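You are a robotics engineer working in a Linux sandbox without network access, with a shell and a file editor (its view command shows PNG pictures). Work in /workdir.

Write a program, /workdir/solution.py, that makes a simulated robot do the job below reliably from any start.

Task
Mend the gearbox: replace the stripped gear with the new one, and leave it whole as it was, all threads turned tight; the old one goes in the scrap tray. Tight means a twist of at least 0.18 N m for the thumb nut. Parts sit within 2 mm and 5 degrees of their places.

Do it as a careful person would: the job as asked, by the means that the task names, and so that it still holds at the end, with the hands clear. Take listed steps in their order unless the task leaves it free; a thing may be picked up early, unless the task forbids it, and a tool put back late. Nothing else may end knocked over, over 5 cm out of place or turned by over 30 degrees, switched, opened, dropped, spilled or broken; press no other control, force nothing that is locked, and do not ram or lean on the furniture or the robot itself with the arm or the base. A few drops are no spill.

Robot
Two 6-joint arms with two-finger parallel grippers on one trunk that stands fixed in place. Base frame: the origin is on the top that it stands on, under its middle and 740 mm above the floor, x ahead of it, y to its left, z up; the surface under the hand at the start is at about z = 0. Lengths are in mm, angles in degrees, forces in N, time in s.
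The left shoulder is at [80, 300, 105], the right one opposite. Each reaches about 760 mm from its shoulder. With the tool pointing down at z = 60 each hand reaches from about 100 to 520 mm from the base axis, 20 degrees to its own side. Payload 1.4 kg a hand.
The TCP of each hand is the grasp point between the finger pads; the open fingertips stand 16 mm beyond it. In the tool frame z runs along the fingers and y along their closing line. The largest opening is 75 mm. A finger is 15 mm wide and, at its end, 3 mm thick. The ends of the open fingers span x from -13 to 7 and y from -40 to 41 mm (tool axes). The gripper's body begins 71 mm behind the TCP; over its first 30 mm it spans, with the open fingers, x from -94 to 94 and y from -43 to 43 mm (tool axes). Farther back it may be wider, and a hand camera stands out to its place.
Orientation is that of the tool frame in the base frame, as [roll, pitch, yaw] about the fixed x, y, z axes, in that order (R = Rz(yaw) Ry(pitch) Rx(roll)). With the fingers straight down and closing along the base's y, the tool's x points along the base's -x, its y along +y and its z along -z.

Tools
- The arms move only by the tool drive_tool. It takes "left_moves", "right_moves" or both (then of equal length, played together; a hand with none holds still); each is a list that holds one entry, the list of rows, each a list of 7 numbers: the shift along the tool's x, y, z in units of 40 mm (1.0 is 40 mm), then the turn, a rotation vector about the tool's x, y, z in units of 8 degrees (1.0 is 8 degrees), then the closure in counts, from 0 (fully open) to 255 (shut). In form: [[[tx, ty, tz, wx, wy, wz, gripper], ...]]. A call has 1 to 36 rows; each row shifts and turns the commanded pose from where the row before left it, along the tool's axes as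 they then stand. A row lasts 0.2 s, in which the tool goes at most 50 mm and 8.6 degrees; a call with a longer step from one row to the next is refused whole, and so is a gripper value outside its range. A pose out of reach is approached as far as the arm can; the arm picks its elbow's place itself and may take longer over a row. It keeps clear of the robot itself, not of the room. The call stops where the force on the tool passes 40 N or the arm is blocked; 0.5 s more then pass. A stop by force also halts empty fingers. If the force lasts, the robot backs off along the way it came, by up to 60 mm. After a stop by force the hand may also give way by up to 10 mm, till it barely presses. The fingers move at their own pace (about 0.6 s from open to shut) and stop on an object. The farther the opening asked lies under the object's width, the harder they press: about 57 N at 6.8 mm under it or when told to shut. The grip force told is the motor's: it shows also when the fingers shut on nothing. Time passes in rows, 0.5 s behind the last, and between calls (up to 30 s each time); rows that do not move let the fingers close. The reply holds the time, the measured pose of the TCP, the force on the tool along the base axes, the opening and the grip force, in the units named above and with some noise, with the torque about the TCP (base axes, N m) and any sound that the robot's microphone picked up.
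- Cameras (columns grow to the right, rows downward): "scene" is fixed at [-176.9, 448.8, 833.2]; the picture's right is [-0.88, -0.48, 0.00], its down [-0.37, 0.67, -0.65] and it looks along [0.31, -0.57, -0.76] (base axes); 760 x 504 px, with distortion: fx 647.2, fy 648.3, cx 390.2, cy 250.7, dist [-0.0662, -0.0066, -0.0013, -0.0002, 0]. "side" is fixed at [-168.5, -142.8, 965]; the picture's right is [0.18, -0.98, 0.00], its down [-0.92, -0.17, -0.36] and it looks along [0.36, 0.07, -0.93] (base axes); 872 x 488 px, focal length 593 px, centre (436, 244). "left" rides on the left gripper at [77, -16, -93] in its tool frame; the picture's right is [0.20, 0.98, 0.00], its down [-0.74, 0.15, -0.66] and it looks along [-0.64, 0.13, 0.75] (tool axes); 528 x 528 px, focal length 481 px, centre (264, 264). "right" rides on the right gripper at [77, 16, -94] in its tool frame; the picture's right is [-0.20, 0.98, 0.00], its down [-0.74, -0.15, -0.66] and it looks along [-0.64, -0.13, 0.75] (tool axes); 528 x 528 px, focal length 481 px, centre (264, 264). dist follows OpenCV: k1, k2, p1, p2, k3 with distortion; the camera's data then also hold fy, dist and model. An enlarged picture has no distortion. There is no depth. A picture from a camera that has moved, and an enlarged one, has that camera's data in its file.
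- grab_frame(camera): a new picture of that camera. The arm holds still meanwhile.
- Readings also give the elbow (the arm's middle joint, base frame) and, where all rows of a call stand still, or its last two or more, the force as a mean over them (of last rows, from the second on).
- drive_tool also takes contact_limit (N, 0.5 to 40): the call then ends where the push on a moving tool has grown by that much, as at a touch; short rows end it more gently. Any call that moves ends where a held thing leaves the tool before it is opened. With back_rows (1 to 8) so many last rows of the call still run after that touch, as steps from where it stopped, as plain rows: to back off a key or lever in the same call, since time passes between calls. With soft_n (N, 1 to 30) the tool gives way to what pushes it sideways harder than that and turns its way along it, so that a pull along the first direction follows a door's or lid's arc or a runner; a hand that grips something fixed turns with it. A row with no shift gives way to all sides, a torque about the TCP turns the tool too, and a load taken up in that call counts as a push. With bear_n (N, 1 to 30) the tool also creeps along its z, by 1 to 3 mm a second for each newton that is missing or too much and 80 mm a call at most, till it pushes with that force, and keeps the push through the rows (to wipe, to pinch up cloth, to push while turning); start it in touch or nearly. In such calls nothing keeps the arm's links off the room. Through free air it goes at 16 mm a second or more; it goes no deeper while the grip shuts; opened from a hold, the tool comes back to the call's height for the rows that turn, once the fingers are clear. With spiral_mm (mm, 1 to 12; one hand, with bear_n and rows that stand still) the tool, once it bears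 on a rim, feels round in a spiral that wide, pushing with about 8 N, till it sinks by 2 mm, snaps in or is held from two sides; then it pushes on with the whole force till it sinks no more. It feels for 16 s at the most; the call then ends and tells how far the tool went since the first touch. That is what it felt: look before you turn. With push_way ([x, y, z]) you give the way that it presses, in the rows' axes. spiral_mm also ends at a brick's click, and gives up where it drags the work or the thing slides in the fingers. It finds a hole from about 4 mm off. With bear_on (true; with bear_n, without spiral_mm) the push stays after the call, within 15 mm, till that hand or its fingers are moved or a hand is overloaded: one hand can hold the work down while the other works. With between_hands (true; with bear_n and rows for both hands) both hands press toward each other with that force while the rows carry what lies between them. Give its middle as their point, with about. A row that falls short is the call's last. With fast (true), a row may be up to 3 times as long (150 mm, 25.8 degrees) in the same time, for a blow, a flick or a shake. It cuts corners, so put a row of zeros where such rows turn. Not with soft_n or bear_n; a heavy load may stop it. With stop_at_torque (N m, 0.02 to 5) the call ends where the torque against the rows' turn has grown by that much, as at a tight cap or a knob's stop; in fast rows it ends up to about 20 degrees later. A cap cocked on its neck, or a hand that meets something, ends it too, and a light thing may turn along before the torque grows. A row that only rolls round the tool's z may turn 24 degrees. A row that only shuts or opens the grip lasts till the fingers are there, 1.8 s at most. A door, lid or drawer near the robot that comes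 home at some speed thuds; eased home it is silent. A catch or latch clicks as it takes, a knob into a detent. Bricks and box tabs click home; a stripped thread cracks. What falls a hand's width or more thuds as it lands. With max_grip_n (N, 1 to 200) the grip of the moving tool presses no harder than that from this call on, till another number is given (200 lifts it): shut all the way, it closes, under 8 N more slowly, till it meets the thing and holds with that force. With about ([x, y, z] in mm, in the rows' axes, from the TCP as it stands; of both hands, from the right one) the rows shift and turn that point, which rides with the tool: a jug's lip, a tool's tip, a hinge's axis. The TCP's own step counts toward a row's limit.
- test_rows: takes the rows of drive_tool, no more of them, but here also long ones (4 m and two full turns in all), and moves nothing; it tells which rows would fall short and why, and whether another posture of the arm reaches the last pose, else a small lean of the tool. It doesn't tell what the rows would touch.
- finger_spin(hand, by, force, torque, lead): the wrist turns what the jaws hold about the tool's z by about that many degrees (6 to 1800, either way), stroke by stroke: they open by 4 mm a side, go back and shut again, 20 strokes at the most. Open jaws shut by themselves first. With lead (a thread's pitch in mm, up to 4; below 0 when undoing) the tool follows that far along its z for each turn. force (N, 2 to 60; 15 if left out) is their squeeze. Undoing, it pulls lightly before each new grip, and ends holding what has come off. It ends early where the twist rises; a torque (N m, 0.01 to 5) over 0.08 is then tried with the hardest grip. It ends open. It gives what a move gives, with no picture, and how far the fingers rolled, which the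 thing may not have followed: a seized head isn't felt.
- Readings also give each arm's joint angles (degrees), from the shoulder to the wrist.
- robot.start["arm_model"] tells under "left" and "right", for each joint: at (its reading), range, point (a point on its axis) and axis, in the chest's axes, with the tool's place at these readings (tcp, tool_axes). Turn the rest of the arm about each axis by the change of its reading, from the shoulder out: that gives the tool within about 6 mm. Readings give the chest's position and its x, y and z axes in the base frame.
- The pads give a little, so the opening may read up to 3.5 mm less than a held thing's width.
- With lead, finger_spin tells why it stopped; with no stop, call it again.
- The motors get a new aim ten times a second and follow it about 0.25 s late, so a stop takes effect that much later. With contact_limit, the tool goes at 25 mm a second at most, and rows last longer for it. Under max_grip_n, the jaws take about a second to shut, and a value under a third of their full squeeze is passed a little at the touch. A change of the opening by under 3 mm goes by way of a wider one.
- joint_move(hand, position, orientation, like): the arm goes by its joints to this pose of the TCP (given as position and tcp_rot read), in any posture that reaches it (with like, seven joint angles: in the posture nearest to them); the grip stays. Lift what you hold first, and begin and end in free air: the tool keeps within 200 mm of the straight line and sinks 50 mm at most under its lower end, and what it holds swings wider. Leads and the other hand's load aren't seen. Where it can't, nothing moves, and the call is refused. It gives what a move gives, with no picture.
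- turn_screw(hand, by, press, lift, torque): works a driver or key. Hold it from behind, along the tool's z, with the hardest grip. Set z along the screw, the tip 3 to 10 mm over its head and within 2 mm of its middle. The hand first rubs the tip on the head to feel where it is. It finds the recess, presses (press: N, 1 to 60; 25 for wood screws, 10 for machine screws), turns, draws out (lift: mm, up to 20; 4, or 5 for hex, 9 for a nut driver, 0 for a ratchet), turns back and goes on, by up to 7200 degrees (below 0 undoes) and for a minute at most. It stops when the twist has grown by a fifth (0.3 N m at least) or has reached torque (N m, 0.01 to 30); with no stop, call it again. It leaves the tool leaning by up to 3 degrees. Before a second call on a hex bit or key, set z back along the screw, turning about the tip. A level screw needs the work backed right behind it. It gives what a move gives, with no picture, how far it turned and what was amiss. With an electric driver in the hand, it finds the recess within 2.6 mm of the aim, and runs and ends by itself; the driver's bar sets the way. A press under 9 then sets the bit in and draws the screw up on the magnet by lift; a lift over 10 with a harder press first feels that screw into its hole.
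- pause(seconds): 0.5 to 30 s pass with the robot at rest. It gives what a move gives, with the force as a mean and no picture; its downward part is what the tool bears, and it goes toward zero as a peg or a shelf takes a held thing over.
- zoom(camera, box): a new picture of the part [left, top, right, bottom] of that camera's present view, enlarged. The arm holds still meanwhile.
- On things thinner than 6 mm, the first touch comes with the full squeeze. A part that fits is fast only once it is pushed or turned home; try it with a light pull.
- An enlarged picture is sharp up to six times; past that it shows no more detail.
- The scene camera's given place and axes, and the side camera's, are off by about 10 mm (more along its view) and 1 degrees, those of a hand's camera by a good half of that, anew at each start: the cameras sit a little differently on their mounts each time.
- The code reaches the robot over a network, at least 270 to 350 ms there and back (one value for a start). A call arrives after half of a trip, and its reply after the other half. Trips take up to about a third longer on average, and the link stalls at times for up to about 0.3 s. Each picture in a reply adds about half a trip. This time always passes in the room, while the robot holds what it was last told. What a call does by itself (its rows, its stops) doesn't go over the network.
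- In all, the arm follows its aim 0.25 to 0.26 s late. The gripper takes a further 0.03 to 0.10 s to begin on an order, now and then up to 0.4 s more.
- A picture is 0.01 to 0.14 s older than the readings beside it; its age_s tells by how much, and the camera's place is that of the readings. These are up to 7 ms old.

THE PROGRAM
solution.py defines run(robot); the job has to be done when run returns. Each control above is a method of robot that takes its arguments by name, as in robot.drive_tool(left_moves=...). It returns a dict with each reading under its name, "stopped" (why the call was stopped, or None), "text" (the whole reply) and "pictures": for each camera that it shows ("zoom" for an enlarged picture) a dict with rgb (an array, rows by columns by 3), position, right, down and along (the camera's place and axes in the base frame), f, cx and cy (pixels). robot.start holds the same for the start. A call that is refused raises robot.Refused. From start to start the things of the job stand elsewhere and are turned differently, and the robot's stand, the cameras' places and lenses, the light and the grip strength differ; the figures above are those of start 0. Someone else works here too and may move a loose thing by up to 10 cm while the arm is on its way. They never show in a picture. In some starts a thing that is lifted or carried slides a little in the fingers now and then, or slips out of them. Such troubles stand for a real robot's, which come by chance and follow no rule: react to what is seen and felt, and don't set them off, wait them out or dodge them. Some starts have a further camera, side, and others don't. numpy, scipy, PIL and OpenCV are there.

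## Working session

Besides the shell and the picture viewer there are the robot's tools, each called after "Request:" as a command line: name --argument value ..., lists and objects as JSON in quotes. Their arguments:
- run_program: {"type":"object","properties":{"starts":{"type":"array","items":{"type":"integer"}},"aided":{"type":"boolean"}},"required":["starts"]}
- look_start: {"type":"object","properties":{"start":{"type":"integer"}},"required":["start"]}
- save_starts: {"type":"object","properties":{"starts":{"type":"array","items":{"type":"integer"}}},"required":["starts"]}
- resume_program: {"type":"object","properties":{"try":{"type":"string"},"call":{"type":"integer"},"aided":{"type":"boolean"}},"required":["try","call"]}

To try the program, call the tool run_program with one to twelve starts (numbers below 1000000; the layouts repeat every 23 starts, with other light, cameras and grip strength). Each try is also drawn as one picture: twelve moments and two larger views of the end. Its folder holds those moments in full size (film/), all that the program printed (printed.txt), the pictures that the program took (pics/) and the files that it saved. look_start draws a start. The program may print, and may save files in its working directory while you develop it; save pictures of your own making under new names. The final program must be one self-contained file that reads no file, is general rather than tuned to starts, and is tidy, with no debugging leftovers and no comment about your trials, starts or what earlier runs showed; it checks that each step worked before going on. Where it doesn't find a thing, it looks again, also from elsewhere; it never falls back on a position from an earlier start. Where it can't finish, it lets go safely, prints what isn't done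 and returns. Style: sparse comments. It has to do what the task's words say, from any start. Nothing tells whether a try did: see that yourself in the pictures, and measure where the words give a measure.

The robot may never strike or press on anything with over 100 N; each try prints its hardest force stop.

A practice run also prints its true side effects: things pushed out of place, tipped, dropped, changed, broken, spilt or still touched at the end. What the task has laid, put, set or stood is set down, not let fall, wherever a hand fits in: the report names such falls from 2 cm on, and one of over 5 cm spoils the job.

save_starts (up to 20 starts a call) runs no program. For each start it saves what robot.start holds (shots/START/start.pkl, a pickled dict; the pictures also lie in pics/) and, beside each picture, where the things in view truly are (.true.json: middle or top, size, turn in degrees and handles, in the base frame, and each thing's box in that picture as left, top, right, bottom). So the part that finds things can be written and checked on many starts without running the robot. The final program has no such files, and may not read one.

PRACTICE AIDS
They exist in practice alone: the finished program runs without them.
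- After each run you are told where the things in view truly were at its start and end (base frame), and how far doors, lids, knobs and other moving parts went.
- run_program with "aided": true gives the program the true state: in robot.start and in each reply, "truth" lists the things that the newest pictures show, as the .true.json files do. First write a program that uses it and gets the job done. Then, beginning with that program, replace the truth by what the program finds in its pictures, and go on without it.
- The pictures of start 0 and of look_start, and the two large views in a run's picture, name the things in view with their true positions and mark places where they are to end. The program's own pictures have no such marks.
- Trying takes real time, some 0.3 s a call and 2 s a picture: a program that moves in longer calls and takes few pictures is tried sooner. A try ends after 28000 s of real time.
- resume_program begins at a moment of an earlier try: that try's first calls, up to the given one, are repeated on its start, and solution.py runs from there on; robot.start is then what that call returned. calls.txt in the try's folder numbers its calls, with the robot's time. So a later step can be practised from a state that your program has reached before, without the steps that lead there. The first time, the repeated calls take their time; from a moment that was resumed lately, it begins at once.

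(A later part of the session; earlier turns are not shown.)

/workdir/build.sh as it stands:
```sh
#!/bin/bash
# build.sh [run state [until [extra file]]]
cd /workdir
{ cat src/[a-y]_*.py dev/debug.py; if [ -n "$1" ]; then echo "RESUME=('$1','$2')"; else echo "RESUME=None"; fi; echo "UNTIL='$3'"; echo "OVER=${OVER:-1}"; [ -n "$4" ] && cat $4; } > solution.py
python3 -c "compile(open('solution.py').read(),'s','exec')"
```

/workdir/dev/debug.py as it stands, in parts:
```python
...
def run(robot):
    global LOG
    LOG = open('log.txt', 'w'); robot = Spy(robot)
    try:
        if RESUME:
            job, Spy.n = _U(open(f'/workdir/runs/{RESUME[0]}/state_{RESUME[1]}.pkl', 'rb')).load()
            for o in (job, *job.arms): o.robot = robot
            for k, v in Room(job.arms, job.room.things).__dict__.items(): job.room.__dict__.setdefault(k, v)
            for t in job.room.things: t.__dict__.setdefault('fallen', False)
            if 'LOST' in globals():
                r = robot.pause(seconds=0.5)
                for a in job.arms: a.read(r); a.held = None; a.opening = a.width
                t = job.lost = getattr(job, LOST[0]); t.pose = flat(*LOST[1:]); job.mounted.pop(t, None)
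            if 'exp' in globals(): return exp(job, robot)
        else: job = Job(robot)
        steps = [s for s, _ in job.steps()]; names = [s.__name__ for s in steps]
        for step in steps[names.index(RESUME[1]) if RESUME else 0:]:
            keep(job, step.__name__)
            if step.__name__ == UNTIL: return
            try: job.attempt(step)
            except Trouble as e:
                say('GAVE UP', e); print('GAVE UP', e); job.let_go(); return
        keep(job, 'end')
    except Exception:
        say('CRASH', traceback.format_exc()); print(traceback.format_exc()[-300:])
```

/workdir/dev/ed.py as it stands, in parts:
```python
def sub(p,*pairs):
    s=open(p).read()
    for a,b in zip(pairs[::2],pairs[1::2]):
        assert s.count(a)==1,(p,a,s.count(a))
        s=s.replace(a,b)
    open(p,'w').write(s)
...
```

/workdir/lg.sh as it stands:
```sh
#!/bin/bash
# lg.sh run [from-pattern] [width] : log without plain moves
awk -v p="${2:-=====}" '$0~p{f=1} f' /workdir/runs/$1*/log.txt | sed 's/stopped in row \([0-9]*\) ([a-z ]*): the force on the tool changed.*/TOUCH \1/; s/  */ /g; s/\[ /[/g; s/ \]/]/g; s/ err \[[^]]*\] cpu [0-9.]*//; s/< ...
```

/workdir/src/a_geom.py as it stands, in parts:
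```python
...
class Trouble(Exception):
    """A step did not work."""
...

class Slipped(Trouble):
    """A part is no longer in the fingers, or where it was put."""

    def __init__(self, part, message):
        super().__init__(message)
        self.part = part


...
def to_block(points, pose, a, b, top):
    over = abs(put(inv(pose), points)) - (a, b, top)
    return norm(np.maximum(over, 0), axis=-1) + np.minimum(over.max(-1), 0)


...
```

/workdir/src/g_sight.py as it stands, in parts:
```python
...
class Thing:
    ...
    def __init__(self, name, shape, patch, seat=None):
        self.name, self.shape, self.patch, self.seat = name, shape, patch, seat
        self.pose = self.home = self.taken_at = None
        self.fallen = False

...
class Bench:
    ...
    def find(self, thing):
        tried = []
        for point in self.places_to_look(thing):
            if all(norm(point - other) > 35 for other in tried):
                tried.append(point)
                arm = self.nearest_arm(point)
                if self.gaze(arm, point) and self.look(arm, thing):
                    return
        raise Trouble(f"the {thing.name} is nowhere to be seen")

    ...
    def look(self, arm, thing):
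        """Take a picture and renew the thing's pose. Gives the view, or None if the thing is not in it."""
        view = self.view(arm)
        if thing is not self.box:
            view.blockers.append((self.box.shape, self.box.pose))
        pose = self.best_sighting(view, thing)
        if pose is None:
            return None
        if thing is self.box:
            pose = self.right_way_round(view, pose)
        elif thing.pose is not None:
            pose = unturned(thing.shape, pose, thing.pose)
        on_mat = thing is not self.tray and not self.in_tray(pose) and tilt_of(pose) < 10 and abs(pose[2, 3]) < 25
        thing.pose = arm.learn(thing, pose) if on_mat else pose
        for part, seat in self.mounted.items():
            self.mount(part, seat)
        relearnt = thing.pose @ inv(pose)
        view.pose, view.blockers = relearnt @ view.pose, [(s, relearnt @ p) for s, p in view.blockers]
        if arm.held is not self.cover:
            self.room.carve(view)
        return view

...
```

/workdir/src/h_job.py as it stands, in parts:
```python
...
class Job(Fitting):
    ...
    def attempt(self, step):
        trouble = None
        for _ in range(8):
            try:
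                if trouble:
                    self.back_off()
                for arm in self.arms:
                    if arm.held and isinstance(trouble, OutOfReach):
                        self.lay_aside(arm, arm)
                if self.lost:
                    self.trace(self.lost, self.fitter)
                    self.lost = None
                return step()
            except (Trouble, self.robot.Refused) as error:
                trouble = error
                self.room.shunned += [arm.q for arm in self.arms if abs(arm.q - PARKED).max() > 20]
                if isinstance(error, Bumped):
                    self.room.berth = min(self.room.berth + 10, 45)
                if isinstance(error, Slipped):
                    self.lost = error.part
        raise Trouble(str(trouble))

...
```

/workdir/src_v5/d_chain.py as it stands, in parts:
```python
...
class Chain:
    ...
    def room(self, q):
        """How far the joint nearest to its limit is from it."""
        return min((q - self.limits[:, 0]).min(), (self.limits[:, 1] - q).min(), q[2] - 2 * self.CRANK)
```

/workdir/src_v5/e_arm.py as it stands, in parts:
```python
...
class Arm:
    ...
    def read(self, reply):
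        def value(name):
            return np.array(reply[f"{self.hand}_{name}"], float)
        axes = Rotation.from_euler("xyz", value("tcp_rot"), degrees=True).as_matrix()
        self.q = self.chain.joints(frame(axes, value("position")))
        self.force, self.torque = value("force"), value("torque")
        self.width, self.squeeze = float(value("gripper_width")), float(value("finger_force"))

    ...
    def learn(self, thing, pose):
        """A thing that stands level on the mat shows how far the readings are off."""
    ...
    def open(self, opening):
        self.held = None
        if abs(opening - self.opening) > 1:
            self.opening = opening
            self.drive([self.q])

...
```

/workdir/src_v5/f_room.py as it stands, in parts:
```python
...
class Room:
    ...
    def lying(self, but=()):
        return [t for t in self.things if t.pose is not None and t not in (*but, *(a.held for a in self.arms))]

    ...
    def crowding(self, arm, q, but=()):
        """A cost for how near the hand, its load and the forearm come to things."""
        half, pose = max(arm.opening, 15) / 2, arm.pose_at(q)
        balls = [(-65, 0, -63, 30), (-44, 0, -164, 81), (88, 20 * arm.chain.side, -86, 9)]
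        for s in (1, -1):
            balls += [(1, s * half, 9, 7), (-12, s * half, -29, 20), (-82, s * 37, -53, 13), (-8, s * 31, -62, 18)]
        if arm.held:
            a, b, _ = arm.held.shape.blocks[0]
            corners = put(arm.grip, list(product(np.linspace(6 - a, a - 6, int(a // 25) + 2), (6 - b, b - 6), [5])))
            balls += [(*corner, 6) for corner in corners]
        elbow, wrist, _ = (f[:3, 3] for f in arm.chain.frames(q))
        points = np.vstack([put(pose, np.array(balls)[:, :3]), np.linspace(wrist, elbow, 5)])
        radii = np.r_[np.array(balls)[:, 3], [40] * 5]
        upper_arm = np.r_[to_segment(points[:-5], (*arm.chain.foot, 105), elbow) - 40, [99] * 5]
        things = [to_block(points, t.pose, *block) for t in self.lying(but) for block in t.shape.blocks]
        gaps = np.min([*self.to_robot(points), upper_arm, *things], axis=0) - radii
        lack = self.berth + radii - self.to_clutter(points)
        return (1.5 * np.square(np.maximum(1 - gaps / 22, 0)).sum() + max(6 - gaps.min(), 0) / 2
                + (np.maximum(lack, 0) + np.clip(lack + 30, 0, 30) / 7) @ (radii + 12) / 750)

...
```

View /workdir/runs/037_start492/film.png

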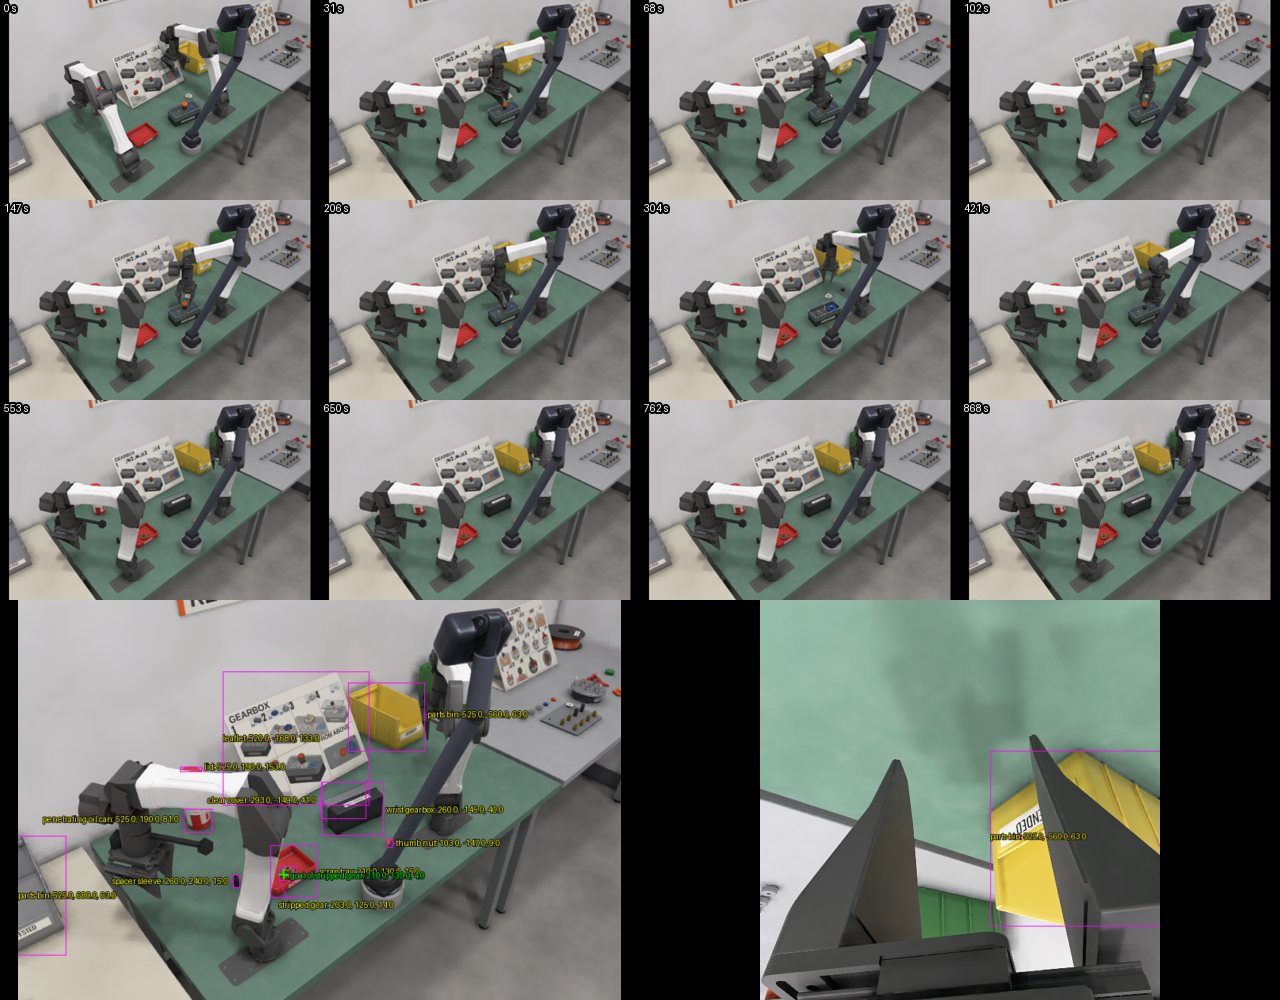

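```bash
cd /workdir && ./lg.sh 037_start492 "=====" 170 | grep -v " no: \|route z\|ranked" | grep -n "gearbox\|FORCED\|=====\|TROUBLE" | tail -40; cat runs/037_start492/printed.txt | tail
```

```text
318:[366 473] TROUBLE OutOfReach no hand gets to the thumb nut fetch<fit_nut<attempt
322:[371 491] FORCED landed thumb nut [37. -64. 20.] tilt 178 False
324:[390 493] TROUBLE OutOfReach the right hand finds no way there approach<go<pick_up<fetch<fit_nut<attempt
338:[406 541] TROUBLE Moved the thumb nut was not where it had been pick_up<fetch<fit_nut<attempt
340:[425 543] TROUBLE OutOfReach the right hand finds no way there approach<go<pick_up<fetch<fit_nut<attempt
346:[432 562] TROUBLE Moved the thumb nut was not where it had been pick_up<fetch<fit_nut<attempt
349:[455 584] TROUBLE OutOfReach the right hand finds no way there approach<go<pick_up<fetch<fit_nut<attempt
350:[474 584] TROUBLE OutOfReach the left hand finds no way there approach<go<pick_up<fetch<fit_nut<attempt
351:[474 584] TROUBLE OutOfReach no hand gets to the thumb nut fetch<fit_nut<attempt
355:[479 602] FORCED landed thumb nut [37. -64. 19.] tilt 178 False
357:[498 604] TROUBLE OutOfReach the right hand finds no way there approach<go<pick_up<fetch<fit_nut<attempt
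362:[505 622] TROUBLE Moved the thumb nut was not where it had been pick_up<fetch<fit_nut<attempt
365:[527 636] TROUBLE OutOfReach the right hand finds no way there approach<go<pick_up<fetch<fit_nut<attempt
366:[548 636] TROUBLE OutOfReach the left hand finds no way there approach<go<pick_up<fetch<fit_nut<attempt
367:[548 636] TROUBLE OutOfReach no hand gets to the thumb nut fetch<fit_nut<attempt
371:[553 654] FORCED landed thumb nut [37. -64. 19.] tilt 178 False
373:[574 656] TROUBLE OutOfReach the right hand finds no way there approach<go<pick_up<fetch<fit_nut<attempt
378:[581 676] TROUBLE Moved the thumb nut was not where it had been pick_up<fetch<fit_nut<attempt
381:[604 689] TROUBLE OutOfReach the right hand finds no way there approach<go<pick_up<fetch<fit_nut<attempt
382:[623 689] TROUBLE OutOfReach the left hand finds no way there approach<go<pick_up<fetch<fit_nut<attempt
383:[623 689] TROUBLE OutOfReach no hand gets to the thumb nut fetch<fit_nut<attempt
387:[628 707] FORCED landed thumb nut [38. -63. 19.] tilt 179 False
389:[650 709] TROUBLE OutOfReach the right hand finds no way there approach<go<pick_up<fetch<fit_nut<attempt
395:[657 729] TROUBLE Moved the thumb nut was not where it had been pick_up<fetch<fit_nut<attempt
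398:[682 750] TROUBLE OutOfReach the right hand finds no way there approach<go<pick_up<fetch<fit_nut<attempt
399:[700 750] TROUBLE OutOfReach the left hand finds no way there approach<go<pick_up<fetch<fit_nut<attempt
400:[700 750] TROUBLE OutOfReach no hand gets to the thumb nut fetch<fit_nut<attempt
404:[705 768] FORCED landed thumb nut [38. -63. 19.] tilt 179 False
406:[725 770] TROUBLE OutOfReach the right hand finds no way there approach<go<pick_up<fetch<fit_nut<attempt
411:[733 789] TROUBLE Moved the thumb nut was not where it had been pick_up<fetch<fit_nut<attempt
414:[756 803] TROUBLE OutOfReach the right hand finds no way there approach<go<pick_up<fetch<fit_nut<attempt
415:[774 803] TROUBLE OutOfReach the left hand finds no way there approach<go<pick_up<fetch<fit_nut<attempt
416:[774 803] TROUBLE OutOfReach no hand gets to the thumb nut fetch<fit_nut<attempt
420:[779 820] FORCED landed thumb nut [38. -64. 19.] tilt 179 False
422:[801 822] TROUBLE OutOfReach the right hand finds no way there approach<go<pick_up<fetch<fit_nut<attempt
427:[808 842] TROUBLE Moved the thumb nut was not where it had been pick_up<fetch<fit_nut<attempt
430:[831 855] TROUBLE OutOfReach the right hand finds no way there approach<go<pick_up<fetch<fit_nut<attempt
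431:[851 855] TROUBLE OutOfReach the left hand finds no way there approach<go<pick_up<fetch<fit_nut<attempt
432:[851 855] TROUBLE OutOfReach no hand gets to the thumb nut fetch<fit_nut<attempt
433:[851 855] TROUBLE Trouble no hand gets to the thumb nut attempt
GAVE UP no hand gets to the thumb nut
```

```bash
cd /workdir && ./lg.sh 037_start492 "^.(390) " 230 | grep -v " no: " | head -34
```

```text
[390 493] TROUBLE OutOfReach the right hand finds no way there approach<go<pick_up<fetch<fit_nut<attempt
[390 493] ranked r 1 [0.2] [-40. -15. 105. 78. 90. 0.] cpu 0.0
[391 493] route z 105 112 118 124 130 136 142 148 154 160 166 172 178 worst 0.1 cpu 0.1
[393 503] r travel<approach<park 11 p [215.6 -429.9 174.5] F [-1.3 1. -1.5] Tz 0.02 w 52.0 0.0
[393 503] ranked l 52 [7.7 7.7 8.7 9.8] [95. 28. 89. 47. 125. 60.] cpu 0.1
[394 503] route z 196 192 188 184 179 175 170 165 160 156 151 146 141 136 131 126 121 116 111 131 126 121 116 111 106 76 51 worst 1.8 cpu 3.3
[396 512] l travel<approach<go 21 p [83.1 -136.4 54.] F [-0.4 -1.3 0.8] Tz 0.01 w 51.9 0.1
[397 512] not there thumb nut [133.9 -153.3 -7. 7.1 1.7 -8.8] 0.4
[397 512] not there thumb nut [117.2 -194.3 -4.7 -2. 5.7 -0.2] 0.41
[397 512] not real thumb nut [244.5 -268.8 -49.8 -2.8 6. 152.9] 0.58 0.57
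[397 512] not there thumb nut [200.5 -257.7 -47.5 -33.3 -46.2 -57.9 83.7] 0.55
[397 512] not there thumb nut [164.4 -212.1 -17.6 -10.3 56.4 -142.9 89.8] 0.54
[397 512] look l thumb nut NOT SEEN 0.54
[398 524] r open<gaze<find<pick_up 1 p [215.8 -430.6 175.2] F [0.7 0.8 -0.7] Tz 0.02 w 74.8 0.1
[398 524] ranked l 1 [8.5] [-40. -15. 105. 78. 90. 0.] cpu 0.0
[399 524] route z 79 109 113 118 123 128 133 138 143 147 152 157 162 167 172 177 181 186 191 196 200 180 159 164 168 172 176 worst 8.3 cpu 3.7
[401 533] l travel<approach<park 20 p [267.9 399.5 169.6] F [1.8 0.1 0.6] Tz -0.01 w 51.9 0.2
[402 536] l travel<approach<park 8 contact_limit=12 p [216. 433. 173.7] F [0.6 0.4 -0.1] Tz -0.02 w 51.9 0.0
[402 536] ranked r 487 [0.8 0.9 0.9 0.9] [82. -37. 128. 81. 92. 21.] cpu 0.4
[403 536] route z 175 173 170 167 164 161 157 153 148 143 137 130 worst 0.0 cpu 0.1
[405 541] r travel<approach<go 13 p [61.5 -197. 129.9] F [-0.1 -0.1 0.7] Tz 0.03 w 74.8 0.1
[406 541] look r thumb nut [107. -146.5 20.2 0.3 1.4 164.3 178.6] 0.88
[406 541] TROUBLE Moved the thumb nut was not where it had been pick_up<fetch<fit_nut<attempt
[407 543] r open<pick_up<fetch<fit_nut 1 p [61.1 -197.2 129.1] F [0. -0.3 0.7] Tz 0.02 w 51.7 0.1
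[407 543] ranked r 95 [8. 9.8 12.1 13.3] [120. -1. 137. 65. 112. -47.] cpu 0.3
[425 543] TROUBLE OutOfReach the right hand finds no way there approach<go<pick_up<fetch<fit_nut<attempt
[425 543] ranked r 1 [0.2] [-40. -15. 105. 78. 90. 0.] cpu 0.0
[426 543] route z 137 143 149 153 158 162 165 168 171 174 176 178 worst 0.0 cpu 0.1
[428 553] r travel<approach<park 13 p [214.8 -431.3 175.1] F [-0.8 0.7 -0.9] Tz 0.0 w 51.7 0.0
[428 553] ranked l 52 [8.7 8.9 8.9 9.9] [95. 33. 81. 57. 127. 73.] cpu 0.1
[429 553] route z 196 193 189 185 181 177 173 168 164 159 154 149 144 139 134 129 124 118 113 133 128 122 117 112 107 76 51 worst 2.4 cpu 3.3
[431 562] l travel<approach<go 21 p [85.3 -140.6 53.2] F [0.1 0. 0.3] Tz 0.0 w 51.9 0.0
[432 562] not real thumb nut [83.3 -167.6 9.9 4.1 4.6 -9.] 0.51 0.51
[432 562] not there thumb nut [97.5 -172.2 26.5 -2. -8.2 152.8 171.5] 0.48
```

```bash
cd /workdir && cat dev/ed.py && cat > /tmp/e.py <<'EOF'
exec(open('dev/ed.py').read())
sub('src/a_geom.py', '''class Slipped(Trouble):''', '''class Missing(Trouble):
    """A thing was not found anywhere on the bench."""


class Slipped(Trouble):''')
sub('src/g_sight.py', '''raise Trouble(f"the {thing.name} is nowhere to be seen")''', '''raise Missing(f"the {thing.name} is nowhere to be seen")''',
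 "self.pose = self.home = self.taken_at = None", "self.pose = self.home = self.taken_at = self.seen_by = None",
 "        thing.pose = arm.learn(thing, pose) if on_mat else pose\n", "        thing.pose, thing.seen_by = arm.learn(thing, pose) if on_mat else pose, arm\n")
sub('src/f_room.py', '''        things = [to_block(points, t.pose, *block) for t in self.lying(but) for block in t.shape.blocks]
''', '''        # The two arms' readings disagree, so what the other one saw gets a wider berth.
        things = [to_block(points, t.pose, *block) - 20 * (t.seen_by not in (None, arm))
                  for t in self.lying(but) for block in t.shape.blocks]
''')
sub('src/h_job.py', '''                trouble = error
                self.room.shunned''', '''                if isinstance(error, Missing) and isinstance(trouble, Missing):
                    break
                trouble = error
                self.room.shunned''')
sub('dev/debug.py', "t.__dict__.setdefault('fallen', False)", "t.__dict__.setdefault('fallen', False); t.__dict__.setdefault('seen_by', None)")
EOF
python3 /tmp/e.py && cat src/c_vision.py src/d_chain.py
```

```text
def sub(p,*pairs):
    s=open(p).read()
    for a,b in zip(pairs[::2],pairs[1::2]):
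        assert s.count(a)==1,(p,a,s.count(a))
        s=s.replace(a,b)
    open(p,'w').write(s)
def between(p,a,b,new):
    s=open(p).read();i=s.index(a);j=s.index(b,i) if b else len(s);open(p,'w').write(s[:i]+new+s[j:])
# ---------------------------------------------------------------- pictures

MAT = (-0.225, -0.125, 0.0)
LOOSE, FREE = (9, 9, 9, 3, 3, 9), (12,) * 6


class View:
    """A picture, its camera's pose, and the known things that may block the sight."""

    def __init__(self, picture, pose=None, blockers=()):
        self.rgb = np.ascontiguousarray(picture["rgb"], np.uint8)
        self.f = float(picture["f"])
        self.centre = np.array([picture["cx"], picture["cy"]]) - 0.5
        self.size = np.array(self.rgb.shape[1::-1])
        if picture.get("dist") is not None:
            lens = np.array([[self.f, 0, self.centre[0]], [0, self.f, self.centre[1]], [0, 0, 1]])
            real = lens.copy()
            real[1, 1] = picture.get("fy", self.f)
            self.rgb = cv2.undistort(self.rgb, real, np.array(picture["dist"], float), None, lens)
        self.pose = camera_pose(picture) if pose is None else pose
        self.blockers = list(blockers)

    def project(self, points):
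        local = put(inv(self.pose), points)
        return self.centre + self.f * local[..., :2] / np.maximum(local[..., 2:], 1.0)

    def scale(self, point):
        """Pixels per mm at a point."""
        return self.f / max(put(inv(self.pose), point)[2], 1.0)

    def on_plane(self, pixels, height):
        rays = np.insert((pixels - self.centre) / self.f, 2, 1, axis=-1) @ self.pose[:3, :3].T
        return self.pose[:3, 3] + rays * (height - self.pose[2, 3]) / np.minimum(rays[..., 2:], -1e-3)

    def frames(self, pixels, border=0):
        return ((pixels >= border) & (pixels <= self.size - 1 - border)).all(-1)

    def sees(self, points, blockers=()):
        seen = self.frames(self.project(points), 2)
        rays = self.pose[:3, 3] - points
        rays /= norm(rays, axis=1, keepdims=True)
        steps = np.r_[0.4, 1:30:1.2, 30:130:2.5]
        marched = points[:, None] + rays[:, None] * steps[:, None]
        for shape, pose in [*self.blockers, *blockers]:
            seen &= ~shape.inside(put(inv(pose), marched)).any(1)
        return seen

    def sample(self, image, pixels, how=cv2.INTER_LINEAR):
        grid = np.asarray(pixels, np.float32)
        if grid.ndim == 2:
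            return self.sample(image, grid[:, None], how)[:, 0]
        return cv2.remap(image, grid, None, how)

    @cached_property
    def tones(self):
        """Redness, blueness and lightness, as logarithms, with the green mat as the yardstick."""
        r, g, b = np.log(cv2.GaussianBlur(self.rgb.astype(np.float32), (0, 0), 1.0) + 4).transpose(2, 0, 1)
        tones = np.dstack([r - g, b - g, g])
        few = tones[::4, ::4].reshape(-1, 3)
        mat = few[(few[:, 0] < -0.08) & (few[:, 1] < -0.02) & (norm(few[:, :2] - MAT[:2], axis=1) < 0.17)]
        if len(mat) < 0.03 * len(few):
            return (tones - (0, 0, np.median(few[:, 2]))).transpose(2, 0, 1)
        return (tones - np.median(mat, axis=0) + MAT).transpose(2, 0, 1)

    @cached_property
    def colours(self):
        red, blue, light = self.tones
        mat = np.hypot(red - MAT[0], 1.3 * (blue - MAT[1])) < 0.085
        grey = (abs(red) < 0.13) & (abs(blue) < 0.17)
        return {"mat": mat & (light > -1.1),
                "amber": (red > 0.18) & (blue < -0.42 * red) & (blue > -3 * red) & (red - blue > 0.5),
                "red": (red > 0.45) & (blue > -0.35 * red),
                "blue": (blue > 0.2) & (blue - red > 0.42),
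                "grey": grey,
                "white": grey & (light > 0.05),
                "black": (red > -0.15) & (red < 0.3) & (blue > -0.1) & (light < -0.25)}

    def patches(self, colour, area, height, finest=0.0):
        """Where patches of a colour and of about that area lie, if at that height, and their share of it."""
        mask = cv2.morphologyEx(self.colours[colour].astype(np.uint8), cv2.MORPH_OPEN, np.ones((3, 3), np.uint8))
        _, _, stats, middles = cv2.connectedComponentsWithStats(mask)
        found = []
        for size, pixel in zip(stats[1:, cv2.CC_STAT_AREA], middles[1:]):
            point = self.on_plane(pixel, height)
            share = size / self.scale(point) ** 2 / area
            if 0.15 < share < 2.2 and self.scale(point) > finest:
                found.append((point, share))
        return sorted(found, key=lambda patch: abs(np.log(patch[1])))

    def share_around(self, colour, point, radii):
        pixels = self.project(np.vstack([circle(r, point[2], 36, *point[:2])[:, :3] for r in radii]))
        return self.sample(self.colours[colour].astype(np.float32), pixels).mean()

    @cached_property
    def slopes(self):
        smooth = cv2.GaussianBlur(self.rgb.astype(np.float32), (0, 0), 0.7)
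        return [cv2.Scharr(smooth, cv2.CV_32F, *way, scale=1 / 32) for way in ((1, 0), (0, 1))]

    @cached_property
    def grain(self):
        return float(np.percentile(norm(self.slopes[0][::3, ::3], axis=2), 45))

    def strength(self, across, along, faint):
        """0 to 1: how surely there is an edge, from the squared slopes across and along it."""
        floor = faint ** 2 + (2.5 * self.grain) ** 2
        return across / (across + floor) * (across / (across + along + 1e-6)) ** 4

    def edge_maps(self, step, faint):
        """Coarse, widened maps of the edges that run in each of eight directions."""
        gx, gy = self.slopes
        xx, xy, yy = (gx * gx).sum(2), (gx * gy).sum(2), (gy * gy).sum(2)
        maps = []
        for angle in np.arange(8) * np.pi / 8:
            c, s = float(np.cos(angle)), float(np.sin(angle))
            across = c * c * xx + 2 * c * s * xy + s * s * yy
            edge = cv2.blur(self.strength(across, xx + yy - across, faint), (3, 3))
            edge = cv2.dilate(edge, np.ones((step | 1,) * 2, np.uint8))[::step, ::step]
            maps.append(cv2.GaussianBlur(edge, (0, 0), 0.7) - 0.6 * cv2.blur(edge, (11, 11)))
        return np.array(maps)


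def camera_pose(picture):
    u, _, v = np.linalg.svd(np.array([picture[k] for k in ("right", "down", "along")], float).T)
    return frame(u @ v, picture["position"])


def visible_edges(view, shape, pose):
    edges = shape.edges(put(inv(pose), view.pose[:3, 3]))
    return edges[view.sees(put(pose, edges[:, :3]), [(shape, pose)])]


def drawn(view, edges, pose):
    """Where edge samples fall in the picture, and their normals there."""
    pixels = view.project(put(pose, edges[:, :3]))
    along = view.project(put(pose, edges[:, :3] + 0.1 * edges[:, 3:])) - pixels
    along /= norm(along, axis=1, keepdims=True) + 1e-9
    return pixels, along[:, ::-1] * (-1, 1)


def edge_peaks(view, pixels, normals, reach, faint):
    """Offsets along the normals, and how surely an edge lies at each."""
    offsets = np.arange(-reach - 0.5, reach + 0.6, 0.25 if reach < 6 else 0.5)
    grid = pixels[:, None] + normals[:, None] * offsets[:, None]
    gx, gy = (view.sample(g, grid, cv2.INTER_CUBIC) for g in view.slopes)
    nx, ny = normals[:, None, :1], normals[:, None, 1:]
    across, along = ((gx * nx + gy * ny) ** 2).sum(2), ((gx * ny - gy * nx) ** 2).sum(2)
    peak = (across[:, 1:-1] > across[:, 2:]) & (across[:, 1:-1] >= across[:, :-2])
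    nearby = cv2.dilate(across.astype(np.float32), np.ones((1, 25 if reach < 6 else 13), np.uint8))
    sure = view.strength(across, along, faint) * np.minimum(1, 6 * across / (nearby + 1e-6))
    return offsets[1:-1], peak * sure[:, 1:-1]


def snap(view, shape, pose, prior, slack, reaches=(6, 4, 3, 3)):
    """Pull a shape's outline onto the picture's edges.

    Slack is how far the pose may stray from the prior, along and about its own axes.
    Gives the pose and the share of the outline that lies on edges.
    """
    pivot = shift(z=shape.middle)
    pose, prior = pose @ pivot, prior @ pivot
    stiff = np.diag(1 / np.square(slack, dtype=float))
    for reach in reaches:
        edges = visible_edges(view, shape, pose @ inv(pivot)) - [0, 0, shape.middle, 0, 0, 0]
        if len(edges) < 25:
            return pose @ inv(pivot), 0.0
        pixels, normals = drawn(view, edges, pose)
        offsets, sure = edge_peaks(view, pixels, normals, reach, shape.faint)
        nudged = [view.project(put(pose @ untwist(e), edges[:, :3])) for e in 0.01 * np.eye(6)]
        jacobian = ((np.array(nudged) - pixels) * normals).sum(2).T / 0.01
        strayed, move = twist(inv(prior) @ pose), np.zeros(6)
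        for blur in np.geomspace(0.4 * reach, max(0.7, 0.18 * reach), 6):
            weight = sure * np.exp(-0.5 * ((offsets - (jacobian @ move)[:, None]) / blur) ** 2)
            weight /= weight.sum(1, keepdims=True) + 0.15
            trust = 0.5 / blur ** 2
            move = np.linalg.solve(trust * (jacobian.T * weight.sum(1)) @ jacobian + stiff,
                                   trust * jacobian.T @ (weight @ offsets) - stiff @ strayed)
        pose = pose @ untwist(move)
    return pose @ inv(pivot), 1.15 * weight.sum() / (len(edges) + 10)


def slides(view, shape, guesses, span, mask=None):
    """Slide each guessed pose across the picture by up to span mm. Gives votes, guess and the middle's pixel."""
    scale = view.scale(put(guesses[0], (0, 0, shape.middle)))
    step = int(np.clip(round(shape.detail * scale), 1, 6))
    reach = int(min(span * scale, 320) / step) + 1
    maps = np.pad(view.edge_maps(step, shape.faint), ((0, 0), (reach, reach + 1), (reach, reach + 1)))
    offsets = (np.indices((2 * reach + 1,) * 2).T - reach) * step
    for guess in guesses:
        edges = visible_edges(view, shape, guess)
        pixels, normals = drawn(view, edges, guess)
        ways = np.round(bearing(normals.T) / 22.5).astype(int) % 8
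        votes = np.zeros(offsets.shape[:2], np.float32)
        for way, (u, v) in zip(ways, np.round(pixels / step).astype(int)):
            votes += maps[way, v:v + 2 * reach + 1, u:u + 2 * reach + 1]
        middles = view.project(put(guess, (0, 0, shape.middle))) + offsets
        if mask is not None:
            votes *= view.sample(mask, middles, cv2.INTER_NEAREST)
        yield votes.max() / (len(edges) + 40), guess, middles.reshape(-1, 2)[votes.argmax()].copy()


def search(view, shape, guesses, span, keep=3):
    """The best few of the guessed poses, slid at their own height."""
    for _, guess, pixel in sorted(slides(view, shape, guesses, span), key=lambda slid: -slid[0])[:keep]:
        middle = put(guess, (0, 0, shape.middle))
        yield shift(*view.on_plane(pixel, middle[2]) - middle) @ guess


def locate(view, shape, guesses, span, slack, keep=3):
    fits = [snap(view, shape, pose, pose, slack, (12, 8, 5, 3, 3))
            for pose in search(view, shape, guesses, span, keep)]
    return max(fits, key=lambda fit: fit[1])


def refit(view, shape, pose, span=12.0, slack=LOOSE):
    """The best fit near a pose, which keeps its yaw as far as the shape's symmetry allows."""
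    yaws = np.arange(-3, 3) * shape.period / 6 if 0 < shape.period < 90 else (-3, 0, 3) if shape.period else (0,)
    fit = snap(view, shape, pose, pose, slack, (8, 5, 3, 3))
    if fit[1] < 0.85:
        guesses = [pose @ flat(0, 0, yaw, z) for yaw in yaws for z in (-10, -5, 0, 5, 10)]
        fit = max(fit, locate(view, shape, guesses, span, slack), key=lambda f: f[1])
    if 0.3 < fit[1] < 0.7:
        middle = shift(z=shape.middle)
        guesses = [fit[0] @ middle @ untwist((0, 0, z, x, y, 0)) @ inv(middle)
                   for x, y, z in product((-4, 0, 4), (-4, 0, 4), (-6, 0, 6))]
        fit = max(fit, locate(view, shape, guesses, span, slack), key=lambda f: f[1])
    return unturned(shape, fit[0], pose), fit[1]


def spun(shape, pose):
    """A pose at all the yaws that a search needs."""
    return [pose @ turn(z=yaw) for yaw in np.arange(0, shape.period or 1, 3.75 if shape.period < 90 else 6)]


def tumbled(view, shape, mask):
    """Fits of a shape in any attitude, anywhere within a mask: first its hub, then its yaw."""
    hub, bare, found, tried = shape.hub or shape, copy(view), [], []
    bare.pose, bare.blockers = np.eye(4), []
    tilts = np.degrees(np.arccos(np.arange(-1, -0.3 if shape.hub else 1, 0.012)))
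    attitudes = [turn(z=137.5 * k) @ turn(y=tilt) @ shift(z=-hub.middle) for k, tilt in enumerate(tilts)]
    for depth in np.geomspace(130, 330, 12):
        found += slides(bare, hub, [shift(z=depth) @ attitude for attitude in attitudes], depth / 2, mask)
    for _, guess, pixel in sorted(found, key=lambda slid: -slid[0]):
        if len(tried) < 12 and sum(norm(pixel - other) < 25 for other in tried) < 3:
            tried.append(pixel)
            x, y = (pixel - view.centre) / view.f
            pose = view.pose @ turn(*np.degrees(np.arctan([-y, x]))) @ shift(z=guess[2, 3] * (x * x + y * y)) @ guess
            pose, score = snap(view, hub, pose, pose, FREE, (8, 5, 3, 3))
            if score > 0.5:
                yield refit(view, shape, locate(view, shape, spun(shape, pose), 4, FREE)[0])


def silhouette(view, shape, colour, guess):
    """Fit a block that stands on the mat to the pixels of its colour. Gives the pose and how well they agree."""
    a, b, top = shape.blocks[0]
    start, pixels = np.r_[guess[:2, 3], yaw_of(guess)], np.indices(view.size // 8).reshape(2, -1).T * 8
    rays = np.array([view.on_plane(pixels, z) * (1, 1, 0) for z in (0, top / 2, top)])
    near = norm(rays[1, :, :2] - start[:2], axis=1) < 2.5 * a
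    own, mat = (view.colours[name][pixels[near, 1], pixels[near, 0]] for name in (colour, "mat"))

    def outside(place):
        return to_block(rays[:, near], flat(*place), a - 10, b - 10, 999).min(0) - 10

    def misfit(place):
        return np.r_[np.maximum(outside(place) * (1.0 * own - mat), 0), 0.03 * (place - start)]

    place = least_squares(misfit, start, loss="cauchy", f_scale=6.0, max_nfev=25).x
    inside = outside(place) < 0
    agreed = (own & inside).sum()
    enough = min(1.0, agreed * (8 / view.scale(np.r_[place[:2], top])) ** 2 / (a * b))
    return flat(*place), enough * (agreed / (own.sum() + (mat & inside).sum() + 1)) ** 3


def unturned(shape, pose, like):
    turned = yaw_of(inv(like) @ pose)
    return pose @ turn(z=(wrap(turned, shape.period) if shape.period else 0) - turned)


# ---------------------------------------------------------------- the arm's geometry

class Chain:
    """Kinematics of one arm, with its six moving joints."""

    UPPER, FORE, CRANK, WRIST = 264.0, np.hypot(60, 245), np.degrees(np.arctan2(60, 245)), 74.0
    SHOULDER, TOOL = shift(20, 0, 105), shift(44, 0, 166.2)

    def __init__(self, model, side):
        self.side = side
        self.foot = np.array(model["point"][0][:2], float)
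        self.limits = np.delete(np.array(model["range"], float), 2, axis=0)

    def frames(self, q):
        """Elbow, wrist and tool."""
        shoulder = flat(*self.foot, self.side * q[0]) @ self.SHOULDER
        elbow = shoulder @ turn(y=q[1]) @ shift(z=self.UPPER)
        wrist = elbow @ turn(y=q[2] - self.CRANK) @ shift(z=self.FORE)
        hand = wrist @ turn(y=q[3] + self.CRANK) @ shift(z=self.WRIST) @ turn(x=self.side * (q[4] - 90))
        return elbow, wrist, hand @ turn(z=self.side * q[5]) @ self.TOOL

    def pose(self, q):
        return self.frames(q)[2]

    def joints(self, pose):
        """The joint angles for a pose, whatever their limits; beyond reach, the stretched arm."""
        hand = (pose @ inv(self.TOOL))[:3, 3]
        swing = bearing(hand[:2] - self.foot)
        axes = turn(z=-swing) @ pose
        pitch = np.arctan2(axes[0, 2], axes[2, 2]) % (2 * np.pi)
        out = norm(hand[:2] - self.foot) - self.SHOULDER[0, 3] - self.WRIST * np.sin(pitch)
        up = hand[2] - self.SHOULDER[2, 3] - self.WRIST * np.cos(pitch)
        cosine = (out ** 2 + up ** 2 - self.UPPER ** 2 - self.FORE ** 2) / (2 * self.UPPER * self.FORE)
        bend = np.arccos(np.clip(cosine, -1, 1))
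        lean = np.arctan2(out, up) - np.arctan2(self.FORE * np.sin(bend), self.UPPER + self.FORE * np.cos(bend))
        angles = np.degrees([lean, bend, pitch - lean - bend]) + (0, self.CRANK, -self.CRANK)
        sideways = -np.degrees(np.arcsin(np.clip(axes[1, 2], -1, 1)))
        return np.r_[self.side * swing, angles, 90 + self.side * sideways, self.side * bearing(axes[1, 1::-1])]

    def room(self, q):
        """How far the joint nearest to its limit is from it."""
        return min((q - self.limits[:, 0]).min(), (self.limits[:, 1] - q).min(), q[2] - 2 * self.CRANK)
```

```bash
cd /workdir && OVER=0 ./build.sh && tail -4 solution.py
```

```text
        say('CRASH', traceback.format_exc()); print(traceback.format_exc()[-300:])
RESUME=None
UNTIL=''
OVER=0
```

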